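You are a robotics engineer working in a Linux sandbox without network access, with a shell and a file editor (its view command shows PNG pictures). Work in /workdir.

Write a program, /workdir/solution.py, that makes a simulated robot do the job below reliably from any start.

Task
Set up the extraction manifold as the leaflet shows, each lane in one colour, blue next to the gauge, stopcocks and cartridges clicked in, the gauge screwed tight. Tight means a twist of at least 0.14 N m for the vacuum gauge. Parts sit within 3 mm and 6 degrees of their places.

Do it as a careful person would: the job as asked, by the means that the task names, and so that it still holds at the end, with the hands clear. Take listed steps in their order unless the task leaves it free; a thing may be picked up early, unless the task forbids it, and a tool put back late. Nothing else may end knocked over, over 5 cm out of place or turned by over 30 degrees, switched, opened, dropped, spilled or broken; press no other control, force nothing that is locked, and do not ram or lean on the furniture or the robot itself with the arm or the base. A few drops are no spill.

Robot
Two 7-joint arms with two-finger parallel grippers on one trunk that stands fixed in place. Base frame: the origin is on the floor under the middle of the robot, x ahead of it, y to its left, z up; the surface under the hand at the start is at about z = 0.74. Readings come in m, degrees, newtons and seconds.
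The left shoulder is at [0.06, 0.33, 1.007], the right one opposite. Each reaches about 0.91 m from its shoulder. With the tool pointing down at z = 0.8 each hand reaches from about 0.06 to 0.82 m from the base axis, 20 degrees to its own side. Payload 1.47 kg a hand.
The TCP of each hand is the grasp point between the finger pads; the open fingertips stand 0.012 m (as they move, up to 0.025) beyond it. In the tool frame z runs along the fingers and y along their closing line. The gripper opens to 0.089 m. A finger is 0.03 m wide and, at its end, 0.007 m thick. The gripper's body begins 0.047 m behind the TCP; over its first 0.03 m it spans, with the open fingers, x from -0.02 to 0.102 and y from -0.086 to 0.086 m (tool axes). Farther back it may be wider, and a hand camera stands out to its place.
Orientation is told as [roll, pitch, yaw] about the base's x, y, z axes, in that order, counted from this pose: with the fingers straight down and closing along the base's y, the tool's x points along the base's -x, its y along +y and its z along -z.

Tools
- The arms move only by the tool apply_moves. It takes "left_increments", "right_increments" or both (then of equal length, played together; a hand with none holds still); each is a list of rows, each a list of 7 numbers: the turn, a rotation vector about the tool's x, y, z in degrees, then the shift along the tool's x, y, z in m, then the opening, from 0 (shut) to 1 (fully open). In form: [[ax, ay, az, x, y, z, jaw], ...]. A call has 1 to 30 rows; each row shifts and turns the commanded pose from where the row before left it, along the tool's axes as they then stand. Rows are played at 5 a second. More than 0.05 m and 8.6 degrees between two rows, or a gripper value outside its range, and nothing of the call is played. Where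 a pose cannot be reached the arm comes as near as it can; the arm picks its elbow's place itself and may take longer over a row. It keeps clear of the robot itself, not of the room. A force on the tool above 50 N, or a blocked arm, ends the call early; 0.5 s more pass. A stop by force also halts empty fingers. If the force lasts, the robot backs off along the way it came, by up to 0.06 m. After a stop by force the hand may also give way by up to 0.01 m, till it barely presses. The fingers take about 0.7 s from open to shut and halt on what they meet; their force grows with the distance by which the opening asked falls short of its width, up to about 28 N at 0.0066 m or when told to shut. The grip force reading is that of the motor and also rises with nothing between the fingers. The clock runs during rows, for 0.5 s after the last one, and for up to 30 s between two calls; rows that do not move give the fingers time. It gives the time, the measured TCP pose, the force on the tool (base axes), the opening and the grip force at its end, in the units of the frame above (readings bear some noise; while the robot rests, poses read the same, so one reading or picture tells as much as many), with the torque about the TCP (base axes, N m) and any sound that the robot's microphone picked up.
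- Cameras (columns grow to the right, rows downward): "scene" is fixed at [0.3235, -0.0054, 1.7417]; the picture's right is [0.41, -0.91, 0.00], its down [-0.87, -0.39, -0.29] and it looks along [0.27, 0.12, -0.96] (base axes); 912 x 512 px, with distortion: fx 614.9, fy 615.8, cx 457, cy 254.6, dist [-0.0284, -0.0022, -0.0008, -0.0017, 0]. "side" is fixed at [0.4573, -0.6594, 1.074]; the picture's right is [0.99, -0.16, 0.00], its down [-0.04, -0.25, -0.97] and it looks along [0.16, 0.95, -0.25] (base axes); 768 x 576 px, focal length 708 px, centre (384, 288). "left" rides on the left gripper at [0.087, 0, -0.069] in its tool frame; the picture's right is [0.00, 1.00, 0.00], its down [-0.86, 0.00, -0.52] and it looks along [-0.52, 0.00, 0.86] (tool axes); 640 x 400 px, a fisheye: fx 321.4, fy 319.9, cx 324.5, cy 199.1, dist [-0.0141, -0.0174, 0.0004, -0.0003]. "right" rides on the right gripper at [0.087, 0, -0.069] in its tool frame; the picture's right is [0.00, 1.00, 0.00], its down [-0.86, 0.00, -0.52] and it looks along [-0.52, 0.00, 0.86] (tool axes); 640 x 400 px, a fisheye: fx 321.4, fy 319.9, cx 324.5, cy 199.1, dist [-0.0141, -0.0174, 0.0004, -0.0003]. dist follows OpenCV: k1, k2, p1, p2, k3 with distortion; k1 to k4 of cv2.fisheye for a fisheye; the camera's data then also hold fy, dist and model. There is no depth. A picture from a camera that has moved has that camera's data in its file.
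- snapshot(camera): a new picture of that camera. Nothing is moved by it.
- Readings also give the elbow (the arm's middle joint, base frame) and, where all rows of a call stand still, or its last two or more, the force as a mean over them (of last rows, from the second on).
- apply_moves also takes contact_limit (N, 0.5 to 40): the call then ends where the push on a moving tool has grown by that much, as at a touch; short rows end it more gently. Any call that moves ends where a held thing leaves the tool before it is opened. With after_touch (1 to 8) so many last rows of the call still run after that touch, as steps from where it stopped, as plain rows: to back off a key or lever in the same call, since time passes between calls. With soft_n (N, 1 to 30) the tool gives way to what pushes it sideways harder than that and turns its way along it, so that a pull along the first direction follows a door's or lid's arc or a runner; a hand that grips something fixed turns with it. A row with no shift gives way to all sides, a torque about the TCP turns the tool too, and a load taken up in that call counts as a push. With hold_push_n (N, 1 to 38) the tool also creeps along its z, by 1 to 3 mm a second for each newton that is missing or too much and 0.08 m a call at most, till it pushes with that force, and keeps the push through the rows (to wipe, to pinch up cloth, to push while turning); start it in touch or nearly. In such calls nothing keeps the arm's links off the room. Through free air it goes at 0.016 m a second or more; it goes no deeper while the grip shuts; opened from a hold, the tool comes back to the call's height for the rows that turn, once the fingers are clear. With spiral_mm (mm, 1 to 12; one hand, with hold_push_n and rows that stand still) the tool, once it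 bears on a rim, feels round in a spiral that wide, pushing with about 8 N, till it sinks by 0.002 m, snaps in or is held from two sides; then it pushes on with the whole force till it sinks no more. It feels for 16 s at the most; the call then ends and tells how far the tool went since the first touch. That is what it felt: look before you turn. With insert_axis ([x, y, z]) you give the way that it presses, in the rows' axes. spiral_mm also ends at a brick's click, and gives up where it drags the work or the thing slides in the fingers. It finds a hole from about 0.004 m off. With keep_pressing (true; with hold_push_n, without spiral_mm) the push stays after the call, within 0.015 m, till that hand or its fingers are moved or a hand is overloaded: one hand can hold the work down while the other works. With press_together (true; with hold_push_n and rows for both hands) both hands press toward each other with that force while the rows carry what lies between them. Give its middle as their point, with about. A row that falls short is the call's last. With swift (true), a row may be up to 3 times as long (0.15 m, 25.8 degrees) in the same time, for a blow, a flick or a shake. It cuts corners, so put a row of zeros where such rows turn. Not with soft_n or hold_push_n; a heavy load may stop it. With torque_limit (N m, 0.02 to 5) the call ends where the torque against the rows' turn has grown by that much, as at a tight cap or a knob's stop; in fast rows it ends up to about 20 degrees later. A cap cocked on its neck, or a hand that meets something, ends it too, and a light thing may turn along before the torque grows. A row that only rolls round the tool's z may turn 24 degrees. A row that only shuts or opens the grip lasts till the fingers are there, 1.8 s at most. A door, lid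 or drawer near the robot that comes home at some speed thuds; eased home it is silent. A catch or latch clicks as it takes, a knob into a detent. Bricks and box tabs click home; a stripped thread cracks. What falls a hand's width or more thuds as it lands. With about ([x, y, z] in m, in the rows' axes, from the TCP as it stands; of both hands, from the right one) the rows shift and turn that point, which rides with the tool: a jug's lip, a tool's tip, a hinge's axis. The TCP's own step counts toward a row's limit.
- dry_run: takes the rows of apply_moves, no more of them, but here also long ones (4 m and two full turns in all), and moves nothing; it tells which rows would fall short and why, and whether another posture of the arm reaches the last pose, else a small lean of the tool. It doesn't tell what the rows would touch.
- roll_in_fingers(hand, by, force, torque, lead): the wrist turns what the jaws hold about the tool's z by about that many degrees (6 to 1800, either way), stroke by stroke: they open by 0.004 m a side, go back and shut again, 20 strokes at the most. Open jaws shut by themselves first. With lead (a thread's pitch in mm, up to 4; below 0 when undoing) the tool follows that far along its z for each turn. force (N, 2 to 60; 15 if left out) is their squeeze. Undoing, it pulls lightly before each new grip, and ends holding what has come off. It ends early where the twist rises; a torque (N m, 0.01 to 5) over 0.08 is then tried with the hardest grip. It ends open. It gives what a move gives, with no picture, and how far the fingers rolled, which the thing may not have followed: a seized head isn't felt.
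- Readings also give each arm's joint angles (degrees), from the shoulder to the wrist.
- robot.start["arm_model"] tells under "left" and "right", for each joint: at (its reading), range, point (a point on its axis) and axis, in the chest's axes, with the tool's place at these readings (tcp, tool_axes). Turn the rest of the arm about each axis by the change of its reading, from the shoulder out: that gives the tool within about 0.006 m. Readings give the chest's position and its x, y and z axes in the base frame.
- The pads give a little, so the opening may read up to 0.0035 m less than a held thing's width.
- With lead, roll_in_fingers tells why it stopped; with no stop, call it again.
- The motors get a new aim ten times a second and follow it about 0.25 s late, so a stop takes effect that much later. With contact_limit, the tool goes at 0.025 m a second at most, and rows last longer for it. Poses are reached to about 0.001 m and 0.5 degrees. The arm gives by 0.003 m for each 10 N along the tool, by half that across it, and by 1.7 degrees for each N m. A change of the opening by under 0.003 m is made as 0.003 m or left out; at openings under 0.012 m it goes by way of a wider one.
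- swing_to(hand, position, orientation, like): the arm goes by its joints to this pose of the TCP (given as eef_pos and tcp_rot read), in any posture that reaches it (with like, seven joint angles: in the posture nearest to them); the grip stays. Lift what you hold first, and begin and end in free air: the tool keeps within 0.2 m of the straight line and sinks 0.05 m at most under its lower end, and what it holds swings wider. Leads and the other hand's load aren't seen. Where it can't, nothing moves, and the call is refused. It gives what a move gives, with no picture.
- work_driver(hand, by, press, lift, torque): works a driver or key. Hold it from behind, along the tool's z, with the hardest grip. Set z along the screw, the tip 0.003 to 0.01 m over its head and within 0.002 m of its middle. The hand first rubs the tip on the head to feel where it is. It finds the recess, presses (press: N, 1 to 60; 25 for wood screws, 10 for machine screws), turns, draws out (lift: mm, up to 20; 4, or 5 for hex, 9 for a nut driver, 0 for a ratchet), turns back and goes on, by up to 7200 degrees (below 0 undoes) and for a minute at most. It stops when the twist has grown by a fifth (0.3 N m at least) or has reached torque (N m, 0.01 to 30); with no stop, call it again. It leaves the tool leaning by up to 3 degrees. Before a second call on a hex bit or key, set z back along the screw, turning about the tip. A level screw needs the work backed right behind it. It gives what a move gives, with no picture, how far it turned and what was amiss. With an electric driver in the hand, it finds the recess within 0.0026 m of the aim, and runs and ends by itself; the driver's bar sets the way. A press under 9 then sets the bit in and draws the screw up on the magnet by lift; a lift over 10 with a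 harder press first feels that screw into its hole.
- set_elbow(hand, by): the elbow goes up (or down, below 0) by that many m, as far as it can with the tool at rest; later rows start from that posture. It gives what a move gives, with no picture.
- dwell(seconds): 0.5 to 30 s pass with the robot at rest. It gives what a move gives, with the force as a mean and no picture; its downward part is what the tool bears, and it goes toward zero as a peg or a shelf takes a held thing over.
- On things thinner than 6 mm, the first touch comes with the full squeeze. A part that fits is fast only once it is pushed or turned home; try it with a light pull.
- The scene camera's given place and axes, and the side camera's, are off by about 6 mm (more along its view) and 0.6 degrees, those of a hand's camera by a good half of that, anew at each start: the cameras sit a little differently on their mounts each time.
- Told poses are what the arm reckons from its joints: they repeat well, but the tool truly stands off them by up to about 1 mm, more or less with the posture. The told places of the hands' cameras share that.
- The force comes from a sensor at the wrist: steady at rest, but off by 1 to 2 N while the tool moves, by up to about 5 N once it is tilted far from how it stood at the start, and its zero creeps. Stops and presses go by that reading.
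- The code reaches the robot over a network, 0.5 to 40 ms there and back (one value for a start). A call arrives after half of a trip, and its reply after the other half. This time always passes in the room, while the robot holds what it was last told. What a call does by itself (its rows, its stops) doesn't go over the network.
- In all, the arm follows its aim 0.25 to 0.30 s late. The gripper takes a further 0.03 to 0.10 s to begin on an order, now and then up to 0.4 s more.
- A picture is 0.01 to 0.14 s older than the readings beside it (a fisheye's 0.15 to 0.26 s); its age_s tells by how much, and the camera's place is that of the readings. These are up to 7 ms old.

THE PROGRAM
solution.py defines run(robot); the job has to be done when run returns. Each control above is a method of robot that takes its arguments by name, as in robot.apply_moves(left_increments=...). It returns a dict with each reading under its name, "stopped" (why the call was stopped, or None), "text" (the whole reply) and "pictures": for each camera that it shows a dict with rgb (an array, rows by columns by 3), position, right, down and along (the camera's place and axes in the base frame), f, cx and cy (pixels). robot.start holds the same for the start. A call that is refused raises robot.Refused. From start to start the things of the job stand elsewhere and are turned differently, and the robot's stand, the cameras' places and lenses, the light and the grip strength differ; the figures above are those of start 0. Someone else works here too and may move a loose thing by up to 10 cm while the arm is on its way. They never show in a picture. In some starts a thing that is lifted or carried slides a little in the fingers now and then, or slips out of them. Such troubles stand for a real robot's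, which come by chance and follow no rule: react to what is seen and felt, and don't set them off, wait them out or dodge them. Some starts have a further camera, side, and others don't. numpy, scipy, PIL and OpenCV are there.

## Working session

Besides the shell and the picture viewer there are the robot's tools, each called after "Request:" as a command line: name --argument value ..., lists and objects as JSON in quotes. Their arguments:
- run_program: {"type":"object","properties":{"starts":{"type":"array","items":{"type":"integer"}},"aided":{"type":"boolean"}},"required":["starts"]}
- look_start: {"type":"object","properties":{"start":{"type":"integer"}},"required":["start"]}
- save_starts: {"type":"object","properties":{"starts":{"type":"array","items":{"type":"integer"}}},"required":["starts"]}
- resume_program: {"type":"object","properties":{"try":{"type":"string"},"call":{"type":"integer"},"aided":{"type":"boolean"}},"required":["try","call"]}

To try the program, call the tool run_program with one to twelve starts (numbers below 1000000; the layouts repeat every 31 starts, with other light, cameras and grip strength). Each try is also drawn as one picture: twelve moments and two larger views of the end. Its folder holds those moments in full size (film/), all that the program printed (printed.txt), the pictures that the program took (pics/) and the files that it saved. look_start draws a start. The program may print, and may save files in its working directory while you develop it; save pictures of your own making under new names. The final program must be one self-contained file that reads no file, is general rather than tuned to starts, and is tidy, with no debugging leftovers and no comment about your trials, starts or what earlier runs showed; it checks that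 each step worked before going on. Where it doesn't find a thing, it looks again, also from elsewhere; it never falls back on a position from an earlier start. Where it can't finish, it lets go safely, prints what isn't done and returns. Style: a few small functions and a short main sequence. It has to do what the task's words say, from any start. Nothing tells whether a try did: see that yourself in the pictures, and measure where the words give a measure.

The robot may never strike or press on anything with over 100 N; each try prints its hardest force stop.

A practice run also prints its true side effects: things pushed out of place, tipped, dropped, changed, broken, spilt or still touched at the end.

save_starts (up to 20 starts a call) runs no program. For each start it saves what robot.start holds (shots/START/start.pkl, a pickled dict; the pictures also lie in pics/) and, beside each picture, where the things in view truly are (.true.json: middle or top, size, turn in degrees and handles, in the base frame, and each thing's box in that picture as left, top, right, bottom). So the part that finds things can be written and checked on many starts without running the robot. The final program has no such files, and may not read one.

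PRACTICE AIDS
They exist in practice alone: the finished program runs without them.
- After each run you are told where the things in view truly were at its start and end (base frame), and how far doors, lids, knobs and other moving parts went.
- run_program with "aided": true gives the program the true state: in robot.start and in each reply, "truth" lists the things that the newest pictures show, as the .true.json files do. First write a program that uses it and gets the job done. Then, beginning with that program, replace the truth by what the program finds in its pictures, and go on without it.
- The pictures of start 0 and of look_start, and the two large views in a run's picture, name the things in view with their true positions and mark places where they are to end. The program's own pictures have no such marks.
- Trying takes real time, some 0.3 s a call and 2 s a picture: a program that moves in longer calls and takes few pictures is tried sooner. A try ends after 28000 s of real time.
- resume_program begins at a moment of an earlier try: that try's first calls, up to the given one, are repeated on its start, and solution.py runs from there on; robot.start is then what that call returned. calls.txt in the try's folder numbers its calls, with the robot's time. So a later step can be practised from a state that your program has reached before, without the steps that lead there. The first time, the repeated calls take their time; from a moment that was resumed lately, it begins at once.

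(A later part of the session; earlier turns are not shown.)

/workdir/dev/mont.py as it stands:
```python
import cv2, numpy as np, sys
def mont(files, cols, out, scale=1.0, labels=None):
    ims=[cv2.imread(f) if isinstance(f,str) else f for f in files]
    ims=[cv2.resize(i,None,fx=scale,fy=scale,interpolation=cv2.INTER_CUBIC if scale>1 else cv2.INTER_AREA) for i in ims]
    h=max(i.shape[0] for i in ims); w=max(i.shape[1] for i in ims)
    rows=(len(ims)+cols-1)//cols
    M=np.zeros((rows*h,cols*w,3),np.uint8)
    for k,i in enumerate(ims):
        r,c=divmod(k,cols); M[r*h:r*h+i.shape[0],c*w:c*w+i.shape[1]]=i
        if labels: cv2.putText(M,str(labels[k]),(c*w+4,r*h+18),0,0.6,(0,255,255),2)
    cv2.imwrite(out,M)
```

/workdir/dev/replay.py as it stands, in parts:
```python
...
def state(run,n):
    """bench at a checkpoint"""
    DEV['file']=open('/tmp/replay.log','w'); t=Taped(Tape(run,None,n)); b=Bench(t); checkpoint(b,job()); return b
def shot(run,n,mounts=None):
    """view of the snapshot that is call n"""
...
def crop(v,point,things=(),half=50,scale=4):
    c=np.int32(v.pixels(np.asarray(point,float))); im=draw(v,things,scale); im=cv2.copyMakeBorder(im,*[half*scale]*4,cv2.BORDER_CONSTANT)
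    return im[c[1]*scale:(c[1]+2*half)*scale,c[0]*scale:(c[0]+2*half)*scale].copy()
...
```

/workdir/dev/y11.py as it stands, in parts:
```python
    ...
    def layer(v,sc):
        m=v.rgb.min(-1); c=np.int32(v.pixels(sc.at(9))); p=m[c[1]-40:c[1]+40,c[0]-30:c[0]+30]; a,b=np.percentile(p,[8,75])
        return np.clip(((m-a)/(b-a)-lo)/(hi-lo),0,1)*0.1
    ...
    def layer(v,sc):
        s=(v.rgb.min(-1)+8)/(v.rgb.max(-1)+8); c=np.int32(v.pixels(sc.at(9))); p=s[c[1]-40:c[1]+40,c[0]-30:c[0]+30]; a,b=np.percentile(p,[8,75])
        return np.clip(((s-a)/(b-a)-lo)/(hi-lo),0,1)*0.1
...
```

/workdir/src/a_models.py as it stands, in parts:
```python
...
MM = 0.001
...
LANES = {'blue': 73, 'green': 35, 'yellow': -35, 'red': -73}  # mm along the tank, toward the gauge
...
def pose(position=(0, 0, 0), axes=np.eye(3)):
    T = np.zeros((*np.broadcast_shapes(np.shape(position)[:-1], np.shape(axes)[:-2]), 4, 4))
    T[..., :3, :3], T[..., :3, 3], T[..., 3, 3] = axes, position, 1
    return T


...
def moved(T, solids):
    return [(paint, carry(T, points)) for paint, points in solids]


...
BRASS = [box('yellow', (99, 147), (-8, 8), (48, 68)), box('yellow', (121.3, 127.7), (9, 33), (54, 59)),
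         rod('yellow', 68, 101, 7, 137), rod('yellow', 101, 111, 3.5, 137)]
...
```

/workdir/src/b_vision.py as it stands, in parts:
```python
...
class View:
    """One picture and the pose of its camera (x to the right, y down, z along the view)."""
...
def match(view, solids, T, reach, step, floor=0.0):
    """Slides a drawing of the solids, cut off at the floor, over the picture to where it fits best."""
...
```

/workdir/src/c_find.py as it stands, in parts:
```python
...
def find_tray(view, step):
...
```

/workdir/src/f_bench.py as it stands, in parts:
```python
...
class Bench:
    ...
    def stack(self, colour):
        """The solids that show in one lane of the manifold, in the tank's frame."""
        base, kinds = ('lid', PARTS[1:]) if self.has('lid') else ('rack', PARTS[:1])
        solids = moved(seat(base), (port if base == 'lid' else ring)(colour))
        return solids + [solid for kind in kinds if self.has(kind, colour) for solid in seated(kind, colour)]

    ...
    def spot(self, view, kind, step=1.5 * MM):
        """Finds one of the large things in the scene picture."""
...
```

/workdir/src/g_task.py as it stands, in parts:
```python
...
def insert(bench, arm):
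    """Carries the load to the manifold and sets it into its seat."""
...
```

```bash
cd /workdir && cat src/g_task.py
```

```text
# ---------------------------------------------------------------- picking up and putting down

def seats(bench, thing):
    """The poses in which a thing may be fitted, and their costs."""
    spins = np.zeros(1) if thing.kind in ('rack', 'lid') else np.arange(0, 360, 5 if thing.lying else 15)
    costs = 0 if thing.twist is None else np.abs(wrap(spins + thing.twist - HANDLES)) / 60
    return bench.tank.pose @ seat(thing.kind, thing.colour) @ turn('z', spins), costs


def clearings(bench, arm, thing, reserved=()):
    """The poses in which a thing may be put down on a free part of the bench, and their costs."""
    relief = Relief(bench.backdrop, [t for t in (bench.tray, bench.tank, *bench.loose, *reserved) if t is not thing])
    yaws = np.arange(0, 360, 20)
    if thing.kind not in PARTS:
        return pose(free_spot(relief, [arm], thing.middle, 115)) @ turn('z', yaws), 0
    spot = free_spot(relief, bench.hands(arm), thing.middle, 55)
    yaw, roll = grid(yaws, [0] if thing.lying else np.arange(0, 360, 15))
    lying = pose([*spot[:2], 0]) @ turn('z', yaw) @ laid(thing.kind, TABLE) @ shift(z=-KINDS[thing.kind].top / 2)
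    regrasp = np.min([effort(hand, aimed(spot + [0, 0, 0.026], yaw), 0.03, relief) for hand in bench.hands(arm)], 0)
    return lying @ turn('z', roll), np.abs(wrap(yaw)) / 60 + regrasp


def plan_for(bench, arm, thing, reserved):
    """An arm and a grasp for a thing. If it is in the way or can't be fitted with any grasp, also where it is to go."""
    relief, options = bench.relief([thing]), []
    for aside, (extra, hand) in itertools.product((False, True), zip((0, 5), bench.hands(arm))):
        extra += REGRASP * (aside and not reserved)
        if (thing.kind != 'gauge' if aside else not reserved) and all(extra < plan.cost for _, plan, _ in options):
            goals = clearings(bench, hand, thing, reserved) if aside else seats(bench, thing)
            plan = choose_grasp(hand, thing, goals, relief, not aside)
            options.append((hand, plan._replace(cost=plan.cost + extra), goals if aside else None))
    return min(options, key=lambda option: option[1].cost)


def draw_tray(bench, arm, way):
    """Presses on the tray with shut fingers, draws it a short way along the bench, and looks it over anew."""
    before, relief = bench.tray.pose, bench.relief([bench.tray])
    x, y, heading = grid(np.arange(-100, 101, 10), np.arange(-40, 41, 10), range(0, 360, 30))
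    tools = aimed((before @ shift(x, y, 22))[:, :3, 3] + [0, 0, fingertip(0)], heading)
    lever = np.abs(np.cross(tools[:, :3, 3] - before[:3, 3], way / norm(way))[:, 2])
    cost = effort(arm, tools, 0, relief) + effort(arm, pose(way) @ tools, 0, Relief(bench.backdrop, bench.manifold()))
    tool = tools[np.argmin(cost + detour(arm, tools) + 200 * lever)]
    if np.isinf(cost.min()):
        raise Trouble('there is no room for the fingers on the tray')
    hover(bench, arm, Plan(tool, 0, 0, 0))
    arm.move(shift(z=-3) @ tool, step=0.005, contact_limit=3)
    log('on tray', (arm.tool - tool)[:3, 3] / MM, way, carry(inv(before), tool[:3, 3]))  #dev
    if arm.tool[2, 3] < tool[2, 3] + 3 * MM:
        arm.rest(3, hold_push_n=8, keep_pressing=True)
        arm.move(pose(way) @ arm.tool, step=0.003, hold_push_n=8)
    rise(arm, relief)
    bench.survey()
    bench.sweep(arm)
    bench.tray_drawn += (bench.tray.pose - before)[:3, 3]
    log('tray drawn', bench.tray_drawn, bearing(bench.tray.pose[:3, 0]) - bearing(before[:3, 0]))  #dev


def make_room(bench, arm, thing, reserved):
    """Draws the tray aside, or moves a neighbour, if that makes a part much easier to grip. Returns whether it did."""
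    def meets(one, things, margin=3, backdrop=0 * bench.backdrop):
        return Relief(backdrop, things).above(carry(one.pose, outline(one)) * [1, 1, 0] + [0, 0, TABLE], margin).min() < -5 * MM

    def cost_with(tray, others):
        trial = copy.copy(bench)
        trial.tray, trial.loose = tray, others
        may_lean = bench.fumbled == str(thing) and thing.lying and meets(thing, [tray, *others], 9)
        return plan_for(trial, arm, thing, reserved)[1].cost + 2 * REGRASP * may_lean

    others = [t for t in bench.loose if t is not thing]
    options = [(cost_with(bench.tray, others), None)]
    stowed = [t for t in others if level_under(t.middle, [bench.tray]) > TABLE]
    beside = [t for t in others if t not in stowed]
    fixed = [thing, *bench.manifold(), *(t for t in beside if t.kind not in PARTS)]
    for angle, length in itertools.product(range(0, 360, 45), (0.02, 0.036)):
        way = length * rotation('z', angle + bearing(bench.tray.pose[:3, 0]))[:, 0]
        tray, *riding = [replace(t, pose=pose(way) @ t.pose) for t in (bench.tray, *stowed)]
        if norm(bench.tray_drawn + way) < 0.038 and not meets(tray, fixed, 3, bench.backdrop):
            extra = 8 + 100 * length + sum((2 if t.lying else 20) * meets(tray, [t]) for t in beside)
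            options.append((cost_with(tray, riding + beside) + extra, functools.partial(draw_tray, bench, arm, way)))
    for other in others:
        if other.kind in PARTS and apart(other.middle, thing.middle) < 0.1 and not reserved:
            extra = REGRASP + plan_for(bench, arm, other, [thing])[1].cost
            options.append((cost_with(bench.tray, [t for t in others if t is not other]) + extra,
                            functools.partial(pick, bench, arm, other.kind, other.colour, [thing])))
    least, remedy = min(options, key=lambda option: option[0])
    log('make room', thing, options[0][0], least, remedy and remedy.args[2:4], len(options), check=thing)  #dev
    bench.fumbled = None
    if remedy:
        remedy()
    return bool(remedy)


def hover(bench, arm, plan):
    relief = bench.relief()
    bench.use(arm).gap = plan.gap
    travel(arm, relief.lifted(plan.tool[None], hand_points(round(plan.gap, 3)), 0.05)[0], relief)


def grip(bench, arm, thing, plan):
    """Comes down on a thing, grips it, and lifts it clear."""
    relief, touch = bench.relief([thing]), thing.lying and plan.gap < 0.04
    arm.gap, bench.fumbled = plan.gap, str(thing)
    arm.move(pose([0, 0, arm.tool[2, 3] - plan.tool[2, 3]]) @ plan.tool)
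    arm.move(shift(z=-2 if touch else 0.5) @ plan.tool, step=0.005, contact_limit=2.5 if touch else 4)
    log('descended', (arm.tool - plan.tool)[:3, 3] / MM, arm.reply['stopped'])  #dev
    if arm.tool[2, 3] > plan.tool[2, 3] + 3 * MM:
        raise Trouble(f'the fingers met something on their way to {thing}')
    if arm.grip(0) < (KINDS[thing.kind].width - 4.5) * MM:
        raise Trouble(f'the fingers missed {thing}')
    log('gripped', thing, float(arm.read('grip_width')), plan.width, plan.gap)  #dev
    bench.loose.remove(thing)
    bench.fumbled = None
    held = inv(arm.tool) @ thing.pose
    held[1, 3] = (inv(plan.tool) @ thing.pose)[1, 3]  # the fingers centre it
    arm.load, arm.taken = replace(thing, pose=held), plan
    rise(arm, relief)
    if thing.kind == 'stopcock' and thing.lying and arm.read('grip_width') < 0.016 < plan.width:
        held[1, 3], arm.load.twist = 0, 180  # the squeeze has rolled its handle upward
        arm.taken = plan._replace(width=0.013)
    log('lifted', float(arm.read('grip_width')), check=replace(arm.load, pose=arm.tool @ held))  #dev


def put_down(bench, arm, tool):
    """Lowers the load to a tool pose, or until it rests, and lets go."""
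    relief = bench.relief()
    travel(arm, relief.lifted(tool[None], arm.points)[0], relief)
    arm.move(shift(z=-20) @ tool, step=0.005, contact_limit=3)
    bench.loose.append(replace(arm.load, pose=tool @ arm.load.pose))
    log('put down', (arm.tool - tool)[:3, 3] / MM, check=bench.loose[-1])  #dev
    let_go(bench, arm)


def let_go(bench, arm):
    """Opens the fingers a little and draws the hand up."""
    if arm.gap == 0:
        width = max(arm.read('grip_width') + MM, arm.taken.width if arm.load else 0.013)
        arm.load = None
        arm.grip(width + RELEASE)
    rise(arm, bench.relief())


def pick(bench, arm, kind, colour, reserved=()):
    """Looks at a thing from close above and picks it up. Returns the arm that holds it, or None if it was set aside."""
    for looks in range(8):
        thing = bench.find(arm, kind, colour)
        arm, plan, goals = plan_for(bench, arm, thing, reserved)
        awkward = kind in PARTS and (plan.cost > REGRASP or bench.fumbled == str(thing))
        if awkward and looks and make_room(bench, arm, thing, reserved):
            continue
        if np.isinf(plan.cost) or awkward and not looks:
            log('awkward', thing, plan.cost, check=thing)  #dev
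            sides = np.abs(wrap(np.arange(0, 360, 15) - 90 * looks)) / 20
            bench.confirm(bench.look_at(bench.use(arm), thing.middle, costs=sides), thing)
            continue
        hover(bench, arm, plan)
        hidden = bench.relief([thing]).hides(thing.middle, arm.tool[None])[0]
        seen = bench.confirm(arm.look(), thing)
        log('hover', thing, plan.cost, hidden, seen and (seen.score, (seen.middle - thing.middle) / MM, seen.twist), check=seen)  #dev
        if hidden and not seen:
            bench.loose.append(seen := thing)
        if not seen:
            continue
        hand, closer, goals = plan_for(bench, arm, seen, reserved)
        if np.isinf(closer.cost):
            continue
        log('plan', hand.name, closer.cost, 'aside' if goals else 'direct', closer.gap, closer.tool[:3, 0].round(1), closer.tool[:3, 2].round(1))  #dev
        way = inv(plan.tool) @ closer.tool
        if hand is not arm or norm(way[:3, 3]) > 0.025 or np.trace(way[:3, :3]) < 2.7:
            if looks < 2 or apart(seen.middle, thing.middle) > 5 * MM:
                continue
            hover(bench, hand, closer)
        grip(bench, hand, seen, closer)
        if not goals:
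            return hand
        return put_down(bench, hand, placing(hand, hand.load.pose, closer.width, goals, bench.relief())[0])
    raise Trouble(f'{Thing(kind, colour)} could not be picked up')


def take(bench, arm, thing):
    """Picks a thing up with a grip that lets it be fitted. Returns the arm that holds it."""
    for _ in range(4):
        if hand := pick(bench, arm, thing.kind, thing.colour):
            return hand
    raise Trouble(f'there is no good grip for {thing}')


# ---------------------------------------------------------------- fitting

def seat_pose(bench, arm):
    """The easiest tool pose with which the load sits in its seat."""
    tool, cost = placing(arm, arm.load.pose, arm.taken.width, seats(bench, arm.load), bench.relief())
    if np.isinf(cost):
        raise Trouble(f'the seat of {arm.load} cannot be reached')
    return tool


def check_hold(arm, view):
    """Measures how the rack or the lid hangs in the fingers. One that has slid hangs askew, and has to be gripped anew."""
    T = arm.tool @ arm.load.pose
    seen, _, agreeing = adjust(sightings(view, lanes_of(arm.load.kind), T, 0.015), T, 5 * MM)
    log('in hand', agreeing, (inv(T) @ seen)[:3, 3] / MM, wrap(bearing(seen[:3, 0]) - bearing(T[:3, 0])))  #dev
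    if agreeing > 1:
        arm.load.pose = inv(arm.tool) @ seen
        if apart(seen[:3, 3], T[:3, 3]) > 2.5 * MM or abs(wrap(bearing(seen[:3, 0]) - bearing(T[:3, 0]))) > 2:
            raise Trouble(f'{arm.load} has slid in the fingers')


def lower(arm, tool, entry, spiral):
    """Lowers the load into its seat with a light push, feeling for the hole if it meets the rim. True if it is in."""
    def short():
        log('  lower', (arm.tool - tool)[:3, 3] / MM, arm.reply['stopped'], arm.read('ft_force'), arm.heard, check=replace(arm.load, pose=arm.tool @ arm.load.pose))  #dev
        return (arm.tool[2, 3] - tool[2, 3]) / MM

    def push(force):
        arm.move(shift(z=-6) @ tool, step=0.002 if entry < 20 else 0.004, contact_limit=force)
        return short()

    arm.rest(1)
    arm.move(shift(z=entry + 7) @ tool, step=0.005, contact_limit=4)
    touch, slack = push(4), max(4.5, entry / 4)
    if touch < 2.5 or push(9) < max(slack, min(touch - 1.5, 7)):
        return True
    if spiral:
        arm.rest(hold_push_n=8, spiral_mm=spiral, insert_axis=(-arm.tool[2, :3]).tolist())
    return short() < slack + 0.5 or 'snap' in arm.heard


def insert(bench, arm):
    """Carries the load to the manifold and sets it into its seat."""
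    thing, large = arm.load, arm.load.kind in ('rack', 'lid')
    by_rim = thing.kind == 'cartridge' and thing.pose[2, 2] < -0.7  # held so, it would creep in the fingers in a spiral
    bench.left.heard = bench.right.heard = ''
    for radius in (2.5, 4.5):
        view = bench.measure(arm, thing.kind, posture(arm.side, seat_pose(bench, arm)[None])[0][0])
        if large:
            check_hold(arm, view)
        tool, relief = seat_pose(bench, arm), bench.relief()
        travel(arm, relief.lifted(tool[None], arm.points)[0], relief)
        for sideways in (0, 1.8, -1.8) if by_rim else (0,):
            if lower(arm, tool @ shift(y=sideways), KINDS[thing.kind].entry, 0 if large or by_rim else radius):
                return
        rise(arm, relief)
    raise Trouble(f'{thing} does not go into its seat')


def click(bench, arm):
    """Presses the gripped part home. Returns whether it has been heard to click."""
    for force in (24, 32):
        arm.move(shift(z=-force / 2) @ arm.tool, step=0.001, contact_limit=force)
        log('press', arm.tool[:3, 3], arm.reply['stopped'], arm.read('ft_force'), arm.heard)  #dev
        if 'snap' in bench.left.heard + bench.right.heard:
            return True


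def regrip(bench, arm, depth, headings, spins=0, costs=0):
    """Grips the thing that was fitted last from above, so that it can be turned by a spin. Returns which way it took."""
    thing = bench.manifold()[-1]
    width = KINDS[thing.kind].width * MM
    gap = width + RELEASE + 0.004 * (thing.kind == 'cartridge')
    start = aimed(thing.at(KINDS[thing.kind].top - depth + fingertip(width) / MM), headings)
    end = start @ turn('z', -spins)
    relief = Relief(bench.backdrop, bench.manifold()[:-1])
    winding = np.abs(posture(arm.side, end)[0] - posture(arm.side, start)[0]).max(-1) > np.abs(spins) + 20
    k = np.argmin(costs + effort(arm, start, gap, relief) + effort(arm, end, gap, relief) + 50 * winding + detour(arm, start))
    arm.gap = gap
    travel(arm, shift(z=depth + 20) @ start[k], bench.relief())
    arm.rest(1)
    arm.move(start[k], step=0.005, contact_limit=4)
    if arm.tool[2, 3] > start[k, 2, 3] + 4 * MM or not -0.003 < arm.grip(0) - width < 0.005:
        raise Trouble(f'the fingers missed {thing}')
    return k


def turn_handle(bench, arm, thing):
    """Turns a stopcock that rests in its port till its handle points to the front. Ends with it gripped."""
    for _ in range(6):
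        view = bench.inspect(arm, thing, [thing.twist])
        if not view:
            raise Trouble(f'{thing} does not stand in its port')
        yaw, under = bearing(bench.tank.pose[:3, 0]), moved(inv(seat('stopcock', thing.colour)), bench.stack(thing.colour)[:1])
        twist, facing = find_handle(view, bench.manifold()[-1], under), bearing(arm.tool[:3, 0]) - yaw
        log('handle', thing.twist, twist, facing, check=(seen := replace(bench.manifold()[-1], twist=twist)))  #dev
        if abs(wrap(twist - facing)) > 50:
            thing.twist = facing + 100
            continue
        thing.twist = twist
        off = wrap(HANDLES - thing.twist)
        skew, spin = grid([0, -10, 10, 180], np.array([off, off / 2]))
        k = regrip(bench, arm, 16, yaw + thing.twist + skew, spin, np.minimum(np.abs(skew), 10) / 10 + 20 * (spin != off))
        log('turn', skew[k], spin[k], float(arm.read('grip_width')), check=seen)  #dev
        if abs(spin[k]) > 1.5:
            arm.move(arm.tool @ turn('z', -spin[k]))
            thing.twist += spin[k]
        if abs(off) < 10 and spin[k] == off:
            return
        let_go(bench, arm)
    raise Trouble(f'the handle of {thing} could not be turned')


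def tighten(arm):
    """Screws the gripped gauge on. Returns whether it got tight."""
    arm.load, arm.gap = None, 0.05
    for _ in range(4):
        stopped = arm.call('roll_in_fingers', hand=arm.name, by=720, force=25, torque=0.2, lead=1.0)
        log('roll', stopped, arm.tool[:3, 3])  #dev
        if stopped:
            return 'torque asked' in stopped


def fasten(bench, arm, thing):
    """Screws or clicks a thing home that rests in its seat, and lets go of it."""
    if thing.kind == 'stopcock':
        let_go(bench, arm)
        turn_handle(bench, arm, thing)
    elif thing.kind in ('gauge', 'cartridge') and not arm.load:
        regrip(bench, arm, 16, np.arange(0, 360, 15))
    if thing.kind == 'gauge' and not tighten(arm) or thing.kind in ('stopcock', 'cartridge') and not click(bench, arm):
        raise Trouble(f'{thing} does not hold fast')
    let_go(bench, arm)


def fit(bench, thing, again):
    """Fetches a thing, fits it, and looks whether it is in place."""
    arm = bench.use(bench.left if thing.kind in ('rack', 'lid') else bench.right)
    if not (again and bench.inspect(arm, thing)):
        below = Thing('stopcock', thing.colour, twist=HANDLES)
        if again and thing.kind == 'cartridge' and not bench.inspect(arm, below):
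            fit(bench, below, False)
        arm = take(bench, arm, thing)
        insert(bench, arm)
        if thing.kind == 'stopcock':
            thing.twist = bearing((inv(bench.tank.pose) @ arm.tool @ arm.load.pose)[:3, 0]) + (arm.load.twist or 0)
        bench.fitted.append(replace(thing, pose=seat(thing.kind, thing.colour)))
    fasten(bench, arm, thing)
    if not bench.inspect(arm, thing, [HANDLES] if thing.kind == 'stopcock' else (-90, 90)):
        raise Trouble(f'{thing} is not in its place')
    log('FITTED', thing, check=bench.manifold()[-1])  #dev


# ---------------------------------------------------------------- moving the tank

def work_poses(tank):
    """Sets of tool poses of which one each is needed at the tank: upright over both ends, level from both sides."""
    yaw = bearing(tank[:3, 0])
    upright = [aimed(carry(tank, [x, 0, 0.17]), yaw + np.arange(0, 360, 90)) for x in (-0.074, 0.137)]
    level = [aimed(carry(tank, [x, 0, 0.136]), yaw + side + np.arange(-21, 22, 14), 90) @ shift(z=-19)
             for x in (-0.04, 0.04) for side in (-90, 90)]
    return np.array(upright + level)


def tank_route(bench, movable):
    """The cost and the stops of a way, of one or two straight legs, on which the tank gets to where it is best worked on."""
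    T, relief, body = bench.tank.pose, bench.relief([bench.tank, *movable]), outline(bench.tank)
    x, y = grid(np.arange(0.36 - T[0, 3], 0.1, 0.015), np.arange(-0.3, 0.3, 0.015))
    here, ways = np.zeros(3), np.stack([x, y, 0 * x], -1)

    def free(shifts, margin):
        return relief.clearance(pose(shifts) @ T, body, margin) > 0

    def crowding(shifts):
        parts = Relief(bench.backdrop, [t for t in bench.loose if t.kind in PARTS[1:]])
        return sum(parts.clearance(pose(shifts) @ T, body * [1, 1, 0], margin) < 0 for margin in (36, 48, 60, 72))

    def straight(a, b):
        line = np.linspace(a, b, 25)
        return np.all(free(line, 6) | (norm(line, axis=-1) < 0.012))

    ways = np.vstack([here, ways[free(ways, 9)]])
    tools = pose(ways)[:, None, None] @ work_poses(T)
    strain = np.minimum(*(posture(side, tools.reshape(-1, 4, 4))[1] + 2 * (side > 0) for side in (-1, 1)))
    cost = strain.reshape(tools.shape[:3]).min(-1).clip(0, 20).sum(-1) / 2
    cost += 30 * np.maximum(apart(ways + T[:3, 3], shoulder(-1)) - 0.56, 0) + 2 * ~free(ways, 30) + 2 * crowding(ways)
    cost += 60 * np.maximum(apart(ways + T[:3, 3], shoulder(1)) - 0.6, 0) + 3 * norm(ways, axis=-1) + 3 * ways.any(-1)
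    corners = [way for way in ways[1::5] if straight(here, way)]
    for k in np.argsort(cost):
        goal = ways[k]
        for via in [here] + sorted(corners, key=lambda via: norm(via) + norm(goal - via))[:30]:
            if straight(via, goal):
                log('tank goal', len(movable), via, goal + T[:3, 3], cost[k], cost[0])  #dev
                return cost[k], [stop for stop in (via, goal) if stop.any()]


def clear_route(bench):
    """Chooses the tank's way. Where that pays, it sets aside what lies there."""
    lid = [t for t in bench.loose if t.kind == 'lid']
    choices = [[], lid, lid + [t for t in bench.loose if t.lying]]
    costs, routes = zip(*(tank_route(bench, movable) for movable in choices))
    k = np.argmin(np.add(costs, (0, 4, 12)))
    lane = [replace(bench.tank, pose=pose(way) @ bench.tank.pose)
            for a, b in itertools.pairwise([np.zeros(3), *routes[k]]) for way in np.linspace(a, b, 60)]
    in_the_way = [t for t in choices[k] if Relief(bench.backdrop, lane).above(carry(t.pose, outline(t)) * [1, 1, 0], 9).min() < -0.83]
    for thing in in_the_way:
        pick(bench, bench.left, thing.kind, thing.colour, lane)
    return clear_route(bench) if in_the_way else routes[k]


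def bring_near(bench, thing, again):
    """Draws the tank by one of its long walls to where both arms reach it."""
    arm = bench.use(bench.left)
    route = clear_route(bench)
    if not route:
        return
    bench.measure(arm)
    T, relief, gap = bench.tank.pose, bench.relief(), 0.019
    side, heading, tilt = grid([-1, 1], [0, 180], [-20, -10, 0, 10, 20])
    walls = carry(T, np.outer(side, [0, 0.0386, 0]) + [0, 0, 0.085])
    tools = aimed(walls, bearing(T[:3, 0]) + heading, tilt) @ shift(z=-8)
    cost = effort(arm, tools, gap, relief) + sum(posture(arm.side, pose(way) @ tools)[1] for way in route)
    cost += np.abs(tilt) / 5 + detour(arm, tools) - 3 * side * (T[:3, 1] @ route[0]) / norm(route[0])
    tool, arm.gap = tools[np.argmin(cost)], gap
    travel(arm, relief.lifted(tool[None], arm.points)[0], relief)
    arm.rest(1)
    arm.move(tool, step=0.005, contact_limit=4)
    if arm.tool[2, 3] > tool[2, 3] + 5 * MM or not 0.004 < arm.grip(0) < 0.01:
        raise Trouble('the fingers missed the wall of the tank')
    start = arm.tool
    arm.move(shift(z=5) @ start)  # this takes most of the weight off its feet
    for a, b in itertools.pairwise([np.zeros(3)] + route):
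        arm.move(pose(b - a) @ arm.tool, step=0.012)
        log('drag', (arm.tool - pose(b) @ start)[:3, 3] / MM, arm.read('ft_force'), arm.read('grip_width'), arm.reply['stopped'])  #dev
    arm.move(shift(z=-5) @ arm.tool, step=0.002)
    bench.tank.pose = pose((arm.tool - start)[:3, 3] * [1, 1, 0]) @ T
    let_go(bench, arm)
    bench.measure(arm)


# ---------------------------------------------------------------- the job

def get_bearings(bench, thing, again):
    """Finds everything, and measures how the left hand's camera and the scene camera sit."""
    bench.survey()
    rack = bench.find(bench.left, 'rack', None)
    T = bench.calibrate(bench.left, rack.pose)
    bench.survey()
    if apart(bench.find(bench.left, 'rack', None).middle, rack.middle) > 3 * MM:
        raise Trouble('the rack has been moved meanwhile')
    bench.scene_error = (rack.pose - T)[:3, 3] * [1, 1, 0]
    for known in (bench.tank, bench.tray, *bench.loose):
        known.pose = pose(-bench.scene_error) @ known.pose


def find_small_parts(bench, thing, again):
    """Measures how the right hand's camera sits, and looks over the tray with it."""
    bench.calibrate(bench.use(bench.right), bench.tank.pose @ seat('rack'))
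    bench.sweep(bench.right)


def make_safe(bench):
    """Puts down what the hands hold, lets go, and takes the arms out of the way."""
    for arm in (bench.left, bench.right):
        if arm.load:
            rise(arm, bench.relief())
            tool, cost = arm.taken.tool, np.inf
            if arm.load.kind in PARTS:
                goals = clearings(bench, arm, replace(arm.load, pose=tool @ arm.load.pose))
                aside, cost = placing(arm, arm.load.pose, arm.taken.width, goals, bench.relief())
            put_down(bench, arm, aside if cost < 12 else tool)
        let_go(bench, arm)
        bench.park(arm)


def persist(bench, step, thing):
    """Runs a step. After trouble it makes all safe, looks at the bench anew, and tries again."""
    for attempt in range(6):
        try:
            if attempt:
                make_safe(bench)
                bench.survey()
            return step(bench, thing, attempt > 0)
        except Trouble as trouble:
            print(f'Trouble: {trouble}.')
            log('TROUBLE', trouble)  #dev
    raise Trouble(f'gave up on {thing}')


def job():
    def each(kind, colours=LANES):
        return [(fit, Thing(kind, colour, twist=HANDLES if kind == 'stopcock' else None)) for colour in colours]

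    inner_first = sorted(LANES, key=lambda colour: abs(LANES[colour]))  # there is little room beside the knob
    return [(get_bearings, 'finding the things'), (fit, Thing('rack')), (bring_near, 'moving the tank'),
            (find_small_parts, 'finding the small parts'), *each('tube'), (fit, Thing('lid')), (fit, Thing('gauge')),
            *each('stopcock', inner_first), *each('cartridge')]


def run(robot):
    bench, steps = Bench(robot), job()
    try:
        while steps:
            checkpoint(bench, steps)  #dev
            persist(bench, *steps[0])
            steps.pop(0)
        print('The manifold is set up.')
    except Trouble as trouble:
        print(f'Stopped: {trouble}. Not fitted:', ', '.join(str(thing) for step, thing in steps if step is fit))
    try:
        make_safe(bench)
    except Trouble as trouble:
        print(f'The arms stay where they are: {trouble}.')
```

```bash
cd /workdir && ls runs | tail -20; cat dev/replay.py; cat dev/lg.sh; cat dev/build.py
```

```text
021_start35
021_start44
021_start47
021_start52
022_start34
022_start38
022_start40
022_start41
023_start57
023_start58
023_start59
023_start72
024_start72
025_start72
026_start103
026_start64
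026_start67
026_start68
026_start70
026_start84
"""replay(run): runs the sources (or the run's own solution.py) on a recorded tape, as long as the calls stay the same."""
import sys,glob,pickle,os
sys.path.insert(0,'/workdir/dev')
from mont import mont
for f in sorted(glob.glob('/workdir/src/[a-y]_*.py'))+['/workdir/dev/z_log.py']: exec(compile(open(f).read(),f,'exec'))
class End(BaseException): pass
def folder(run): return sorted(glob.glob(f'/workdir/runs/{run}*'),key=len)[0]
class Tape:
    class Refused(Exception): pass
    def __init__(s,run,stop=None,begin=None):
        d=folder(run); s.start,s.tape=pickle.load(open(d+'/tape.pkl','rb')); s.i=0
        state=pickle.load(open(d+'/resumed.pkl','rb')) if os.path.exists(d+'/resumed.pkl') else None
        s.base=state.get('n',189) if state else 0
        if begin:
            state=pickle.load(open(d+f'/state_{begin}.pkl','rb')); s.i=begin-s.base
            s.start=dict(s.start)
            for n,k,r in s.tape[:s.i]:
                if n!='snapshot' and not isinstance(r,str): s.start=r
            DEV['pic']=sum(n=='snapshot' for n,k,r in s.tape[:s.i])
        if state:
            import zlib,base64; DEV['state']=base64.b64encode(zlib.compress(pickle.dumps(state)))
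        s.stop=stop and stop-s.base
    def __getattr__(s,name):
        def call(**kw):
            if s.i>=len(s.tape) or s.i==s.stop: raise End()
            n,k,r=s.tape[s.i]; s.i+=1
            if n!=name: print('DIVERGED at',s.i+s.base,n,name); raise End()
            if isinstance(r,str): raise s.Refused(r)
            return r
        return call
VIEWS=[]; BENCH=[]
_vi=View.__init__
def _init(s,*a): _vi(s,*a); VIEWS.append(s); s.truth=dict(DEV['truth'])
View.__init__=_init
_bi=Bench.__init__
def _binit(s,*a): _bi(s,*a); BENCH.append(s)
Bench.__init__=_binit
def replay(run,stop=None,quiet=True,begin=None):
    DEV['file']=open('/tmp/replay.log','w') if quiet else sys.stdout; DEV['n']=0
    try: main_run(Taped(Tape(run,stop,begin)))
    except End: return sys.exc_info()[2]
    except Exception: print(traceback.format_exc()[-400:]); return sys.exc_info()[2]
def frame(tb,name):
    out=None
    while tb:
        if tb.tb_frame.f_code.co_name==name: out=tb.tb_frame.f_locals
        tb=tb.tb_next
    return out
def state(run,n):
    """bench at a checkpoint"""
    DEV['file']=open('/tmp/replay.log','w'); t=Taped(Tape(run,None,n)); b=Bench(t); checkpoint(b,job()); return b
def shot(run,n,mounts=None):
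    """view of the snapshot that is call n"""
    t=Tape(run); name,k,r=t.tape[n-1-t.base]; cam=k['camera']; pic=r['pictures'][cam]
    if cam=='scene': v=View(pic,pose(pic['position'],np.array([pic['right'],pic['down'],pic['along']]).T))
    else:
        last=sorted(glob.glob(folder(run)+'/state_*.pkl'),key=lambda f:int(f.split('_')[-1][:-4]))
        m=pickle.load(open(last[-1],'rb'))['mounts'][cam=='right'] if last else CAMERA
        a=Arm(t,cam); a.reply=[x for nm,_,x in t.tape[:n-1-t.base] if nm!='snapshot' and not isinstance(x,str)][-1]; v=View(pic,a.tool@m); v.tool=a.tool
    v.truth={x['name']:x for x in r.get('truth',[])}; return v
def draw(v,things,scale=1):
    im=cv2.resize(v.picture['rgb'][...,::-1],None,fx=scale,fy=scale,interpolation=cv2.INTER_CUBIC)
    for t in things:
        for p,pts in (moved(t.pose,t.solids) if isinstance(t,Thing) else t):
            if p is None: continue
            uv=(v.pixels(pts)+0.5)*scale-0.5
            cv2.polylines(im,[cv2.convexHull(np.int32(uv*16))],True,(255,0,255),1,cv2.LINE_AA,4)
    return im
def crop(v,point,things=(),half=50,scale=4):
    c=np.int32(v.pixels(np.asarray(point,float))); im=draw(v,things,scale); im=cv2.copyMakeBorder(im,*[half*scale]*4,cv2.BORDER_CONSTANT)
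    return im[c[1]*scale:(c[1]+2*half)*scale,c[0]*scale:(c[0]+2*half)*scale].copy()
def relief_image(r):
    h=np.uint8(np.clip((r.grown[0]-0.736)/0.15,0,1)**0.5*255); return cv2.applyColorMap(h.T[::-1,::-1].copy(),cv2.COLORMAP_VIRIDIS)
#!/bin/bash
# lg.sh RUN [from-regex] [n] [width]
f=$(ls /workdir/runs/$1*/log.txt | head -1)
awk -v pat="${2:-.}" 'go || $0 ~ pat {go=1; print}' $f | grep -v "survey\|descended" | sed -E 's/([0-9]\.[0-9]{3})[0-9]+/\1/g; s/(-?[1-9][0-9]*\.[0-9])[0-9]+/\1/g; s/ +/ /g; s/ None//g; s/\[ /[/g; s/ \]/]/g; s/stopped in row.*measured one/SANK/; s/the //g; s/np.int64//' | cut -c1-${4:-150} | head -${3:-80}
"""build.py [final | exp FILE | resume RUN CALL]"""
import glob,sys,re,pickle,zlib,base64
src=''.join(open(f).read() for f in sorted(glob.glob('/workdir/src/[a-y]_*.py')))
if 'final' in sys.argv: src=''.join(l for l in src.splitlines(True) if not l.rstrip().endswith('#dev'))
else:
    if 'exp' in sys.argv: src+='\n\n'+open(sys.argv[sys.argv.index('exp')+1]).read()
    src+=open('/workdir/dev/z_log.py').read()
    if 'resume' in sys.argv:
        k=sys.argv.index('resume'); f=glob.glob(f'/workdir/runs/{sys.argv[k+1]}*/state_{sys.argv[k+2]}.pkl')[0]
        src+=f"\nDEV['state']={base64.b64encode(zlib.compress(open(f,'rb').read()))!r}\n"
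open('/workdir/solution.py','w').write(src); compile(src,'solution.py','exec'); print(len(src.splitlines()),'lines')
```

```bash
cd /workdir && dev/lg.sh 026_start67 '#151' 40 220; ls runs/026_start67 runs/026_start67/pics | head -80
```

```text
 245 #151 p27 inspect red tube 0.770 0.131 0.644 0.093 [-0.353 0.432 0.] [err [-0.6 -0.8 0.]]
 245 #151 p27 FITTED red tube [err [-0.6 -0.8 0.]]
 245 #151 p27 ===== lid
 253 #156 p28 hover lid 1.0 False
 255 #158 p29 TROUBLE tank or tray is not to be seen
 259 #161 p30 TROUBLE tank or tray is not to be seen
 262 #164 p31 TROUBLE tank or tray is not to be seen
 266 #167 p32 TROUBLE tank or tray is not to be seen
 270 #170 p33 TROUBLE tank or tray is not to be seen
 273 #173 p34 TROUBLE tank or tray is not to be seen
 276 #175 p34 END cpu 32.1
runs/026_start67:
calls.txt
film
film.png
log.txt
pics
printed.txt
resumed.pkl
solution.py
state_111.pkl
state_132.pkl
state_14.pkl
state_151.pkl
state_35.pkl
state_51.pkl
state_69.pkl
state_89.pkl
tape.pkl

runs/026_start67/pics:
000_left.json
000_left.png
000_right.json
000_right.png
000_scene.json
000_scene.png
000_side.json
000_side.png
004_scene.json
004_scene.png
008_left.json
008_left.png
011_left.json
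011_left.png
015_left.json
015_left.png
018_scene.json
018_scene.png
022_left.json
022_left.png
033_left.json
033_left.png
044_left.json
044_left.png
048_left.json
048_left.png
065_left.json
065_left.png
072_right.json
072_right.png
076_right.json
076_right.png
079_right.json
079_right.png
083_right.json
083_right.png
087_right.json
087_right.png
091_right.json
091_right.png
099_right.json
099_right.png
111_right.json
111_right.png
115_right.json
115_right.png
124_right.json
124_right.png
137_right.json
137_right.png
140_right.json
140_right.png
148_right.json
148_right.png
161_right.json
161_right.png
164_right.json
164_right.png
172_right.json
172_right.png
```

```bash
cd /workdir && cat dev/z_log.py; cat > dev/a1.py <<'E'
import sys; sys.path.insert(0,'/workdir/dev')
from replay import *
b=state('026_start67',151)
v=shot('026_start67',158)
v=View(v.picture,pose(-b.scene_error)@v.camera)
t=b.spot(v,'tank'); tr=find_tray(v,2*MM)
print(t.score,t.pose[:3,3],tr.score, tr.pose, b.tank.pose[:3,3], b.tray.pose[:3,3])
cv2.imwrite('/workdir/view/a.png',np.vstack([v.picture['rgb'][...,::-1],cv2.cvtColor(np.uint8(v.layer('slate')*255),cv2.COLOR_GRAY2BGR)]))
E
python3 dev/a1.py
```

```text
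# ---- development wrapper
import sys, pickle, time, traceback, os, re
np.set_printoptions(precision=3, suppress=True, linewidth=200)
NAMES = {'tube': 'collection tube', 'rack': 'tube rack', 'lid': 'manifold lid', 'tank': 'manifold tank', 'gauge': 'vacuum gauge'}
MID = {'tube': 34, 'stopcock': 8.5, 'cartridge': 29, 'rack': 38, 'lid': 28, 'gauge': 18, 'tank': 55}
DEV = {'file': None, 'robot': None, 'clock': 0, 'truth': {}, 'n': 0, 'tape': [], 'bench': None, 'pic': 0}

def true_error(thing):
    t = DEV['truth'].get(((thing.colour + ' ') if thing.colour else '') + NAMES.get(thing.kind, thing.kind))
    if not t: return ''
    c = carry(thing.pose, [0.024 * (thing.kind == 'tank'), 0, MID[thing.kind] * MM])
    yaw = wrap(bearing(thing.pose[:3, 0]) + (thing.twist or 0) - t['yaw'] + 90 * (thing.kind == 'stopcock'))
    if thing.kind == 'stopcock' and thing.twist is not None: c = carry(thing.pose @ turn('z', thing.twist), [0.00335, 0, 0.0085])
    show = thing.kind in ('rack', 'lid', 'tank') or thing.kind == 'stopcock' and not thing.lying
    return ' [err %s%s%s]' % (((c - t['centre']) / MM).round(1), ' yaw %.1f' % yaw * show, ' tilt %s' % t['tilt'] * (t['tilt'] not in (0, 90)))

def log(*words, check=None):
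    text = ' '.join('%.3f' % w if isinstance(w, float) else str(w) for w in words).replace('np.float64', '').replace('np.float32', '').replace('array', '')
    text = re.sub(r'stopped in row \d+ \(\w+ hand\): the force on the tool changed[^\[]*', 'TOUCH ', text)
    if isinstance(check, tuple): check = Thing(check[0], None, check[1])
    if isinstance(check, Thing): text += true_error(check)
    print('%5.0f #%d p%d %s' % (DEV['clock'], DEV['n'], DEV['pic'], text), file=DEV['file'], flush=True)

class Taped:
    def __init__(self, robot): self._r, self.start, self.Refused = robot, robot.start, robot.Refused
    def __getattr__(self, name):
        def call(**kw):
            DEV['n'] += 1
            try: reply = getattr(self._r, name)(**kw)
            except self.Refused as e:
                DEV['tape'].append((name, kw, str(e))); log('REFUSED', name, e); raise
            DEV['tape'].append((name, kw, reply)); DEV['clock'] = reply.get('clock', DEV['clock'])
            if name == 'snapshot': DEV['pic'] += 1
            if reply.get('truth'): DEV['truth'].update({t['name']: t for t in reply['truth']})
            if 'hold_push_n' in kw or name == 'roll_in_fingers' or reply.get('stopped') and 'contact_limit' not in kw:
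                log('   text:', [l for l in reply['text'].split('\n') if not l.startswith(('left', 'right', 'chest', 'clock'))])
            return reply
        return call

def checkpoint(bench, steps):
    if DEV.get('state'):
        import zlib, base64
        s = pickle.loads(zlib.decompress(base64.b64decode(DEV.pop('state'))))
        bench.tank, bench.tray = Thing('tank', None, s['tank']), Thing('tray', None, s['tray'])
        bench.loose, bench.fitted = [Thing(**t) for t in s['loose']], [Thing(**{**t, 'pose': seat(t['kind'], t['colour']), 'twist': HANDLES if t['kind'] == 'stopcock' else None}) for t in s['fitted']]
        bench.scene_error, bench.backdrop = s['err'], s['backdrop']
        (bench.left.mount, bench.right.mount), (bench.left.gap, bench.right.gap) = s['mounts'], s['gaps']
        del steps[:len(steps) - s.get('left', 8)]; DEV['n'] = s.get('n', 189); DEV['resumed'] = s
    elif bench.tank and type(bench.robot._r).__name__ != 'Tape':
        b = bench
        pickle.dump(dict(tank=b.tank.pose, tray=b.tray.pose, loose=[vars(t) for t in b.loose], fitted=[vars(t) for t in b.fitted], err=b.scene_error,
                         mounts=(b.left.mount, b.right.mount), gaps=(b.left.gap, b.right.gap), backdrop=b.backdrop, left=len(steps), n=DEV['n']), open(f"state_{DEV['n']}.pkl", 'wb'))
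    log('=====', steps[0][1])
    if len(steps) <= DEV.get('stop', 0): raise SystemError('dev stop')

main_run = run
def run(robot):
    DEV['file'] = open('log.txt', 'w'); t0 = time.process_time()
    try: main_run(Taped(robot))
    except Exception:
        log('CRASH', ' | '.join(f'{f.name}:{f.lineno}' for f in traceback.extract_tb(sys.exc_info()[2])), repr(sys.exc_info()[1])); print('CRASH', repr(sys.exc_info()[1])[:200])
    finally:
        log('END cpu', time.process_time() - t0)
        if type(robot).__name__ != 'Tape': pickle.dump((dict(robot.start), DEV['tape']), open('tape.pkl', 'wb')); pickle.dump(DEV.get('resumed'), open('resumed.pkl', 'wb'))
0.19823891 [ 0.356 -0.004  0.74 ] 0.77128357 [[ 0.998 -0.067  0.     0.629]
 [ 0.067  0.998  0.    -0.039]
 [ 0.     0.     1.     0.74 ]
 [ 0.     0.     0.     1.   ]] [ 0.357 -0.002  0.74 ] [ 0.627 -0.032  0.74 ]
```

View /workdir/view/a.png

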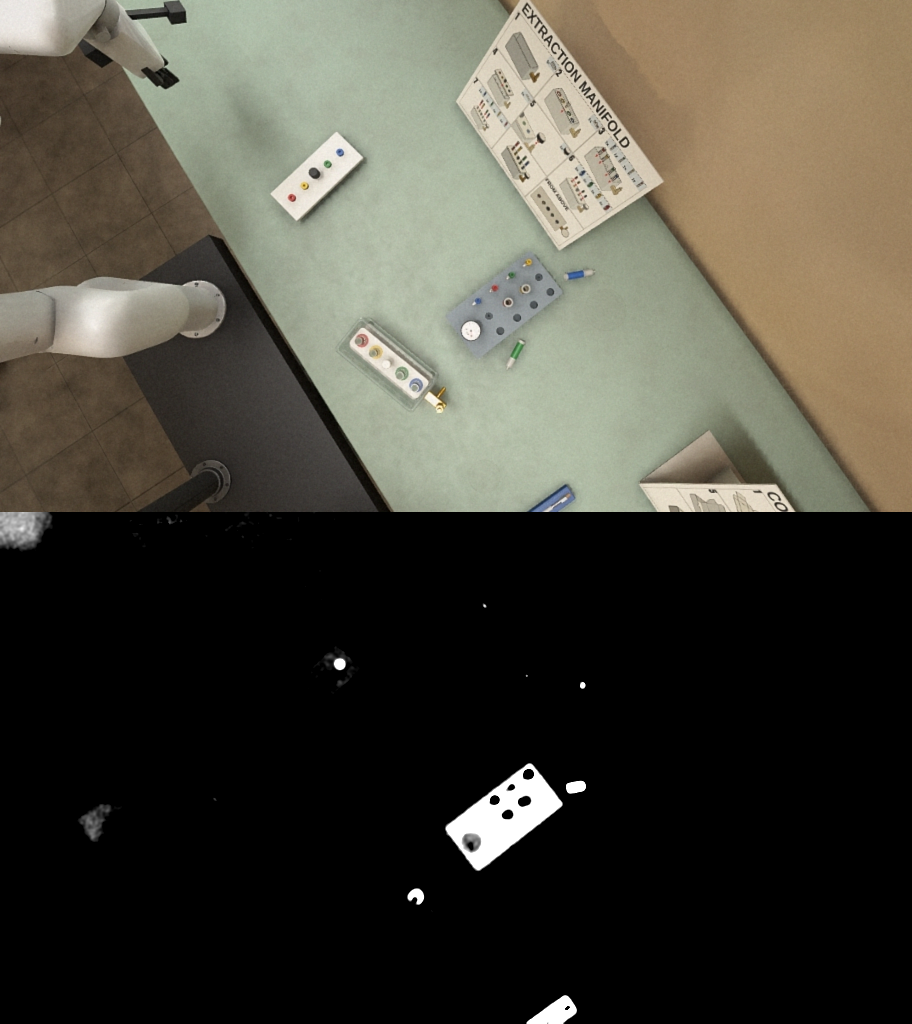

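```bash
cd /workdir && cat > dev/a1.py <<'E'
import sys; sys.path.insert(0,'/workdir/dev')
from replay import *
b=state('026_start67',151)
v=shot('026_start67',158)
v=View(v.picture,pose(-b.scene_error)@v.camera)
t=b.spot(v,'tank')
solids=[s for c in LANES for s in b.stack(c)]
for nm,s in [('all',solids+BRASS),('brass',BRASS),('colours',[x for x in solids if x[0] in LANES]),('tone',[x for x in solids if x[0] not in LANES])]+[(c,b.stack(c)) for c in LANES]:
    print(nm,match(v,s,t.pose,3*MM,1.5*MM).score)
p=t.pose[:3,3]+[0,0,0.05]
a=crop(v,p,[],70,5); c=crop(v,p,[moved(t.pose,solids+BRASS)],70,5)
L=np.dstack([v.layer('blue'),v.layer('green')+v.layer('yellow'),v.layer('red')+v.layer('yellow')]).clip(0,1)
v.picture=dict(v.picture,rgb=np.uint8(L[...,::-1]*255)); d=crop(v,p,[],70,5)
cv2.imwrite('/workdir/view/a.png',np.hstack([a,c,d]))
E
python3 dev/a1.py; grep -h "survey" runs/02[0-6]*/log.txt | sed -E 's/.*(tank [0-9.]+ tray [0-9.]+).*/\1/' | sort | uniq -c | head -30
```

```text
all 0.19893852
brass 0.29063946
colours 0.18974805
tone -0.32555
blue 0.08949495
green -0.008160387
yellow 0.2885058
red 0.43879545
      1 tank 0.37 tray 0.86
      1 tank 0.44 tray 0.79
      4 tank 0.44 tray 0.83
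      5 tank 0.44 tray 0.84
      4 tank 0.45 tray 0.83
      2 tank 0.45 tray 0.84
      1 tank 0.49 tray 0.90
      1 tank 0.51 tray 0.94
      1 tank 0.56 tray 0.90
      1 tank 0.59 tray 0.92
      1 tank 0.61 tray 0.87
      4 tank 0.62 tray 0.69
      1 tank 0.62 tray 0.78
      1 tank 0.62 tray 0.81
      1 tank 0.62 tray 0.87
      3 tank 0.63 tray 0.67
      1 tank 0.63 tray 0.68
      2 tank 0.63 tray 0.69
      1 tank 0.64 tray 0.71
      1 tank 0.64 tray 0.79
      1 tank 0.64 tray 0.80
      1 tank 0.65 tray 0.67
      1 tank 0.65 tray 0.69
      1 tank 0.65 tray 0.75
      1 tank 0.65 tray 0.79
      1 tank 0.66 tray 0.69
      1 tank 0.66 tray 0.70
      1 tank 0.66 tray 0.71
      2 tank 0.66 tray 0.72
      1 tank 0.66 tray 0.79
```

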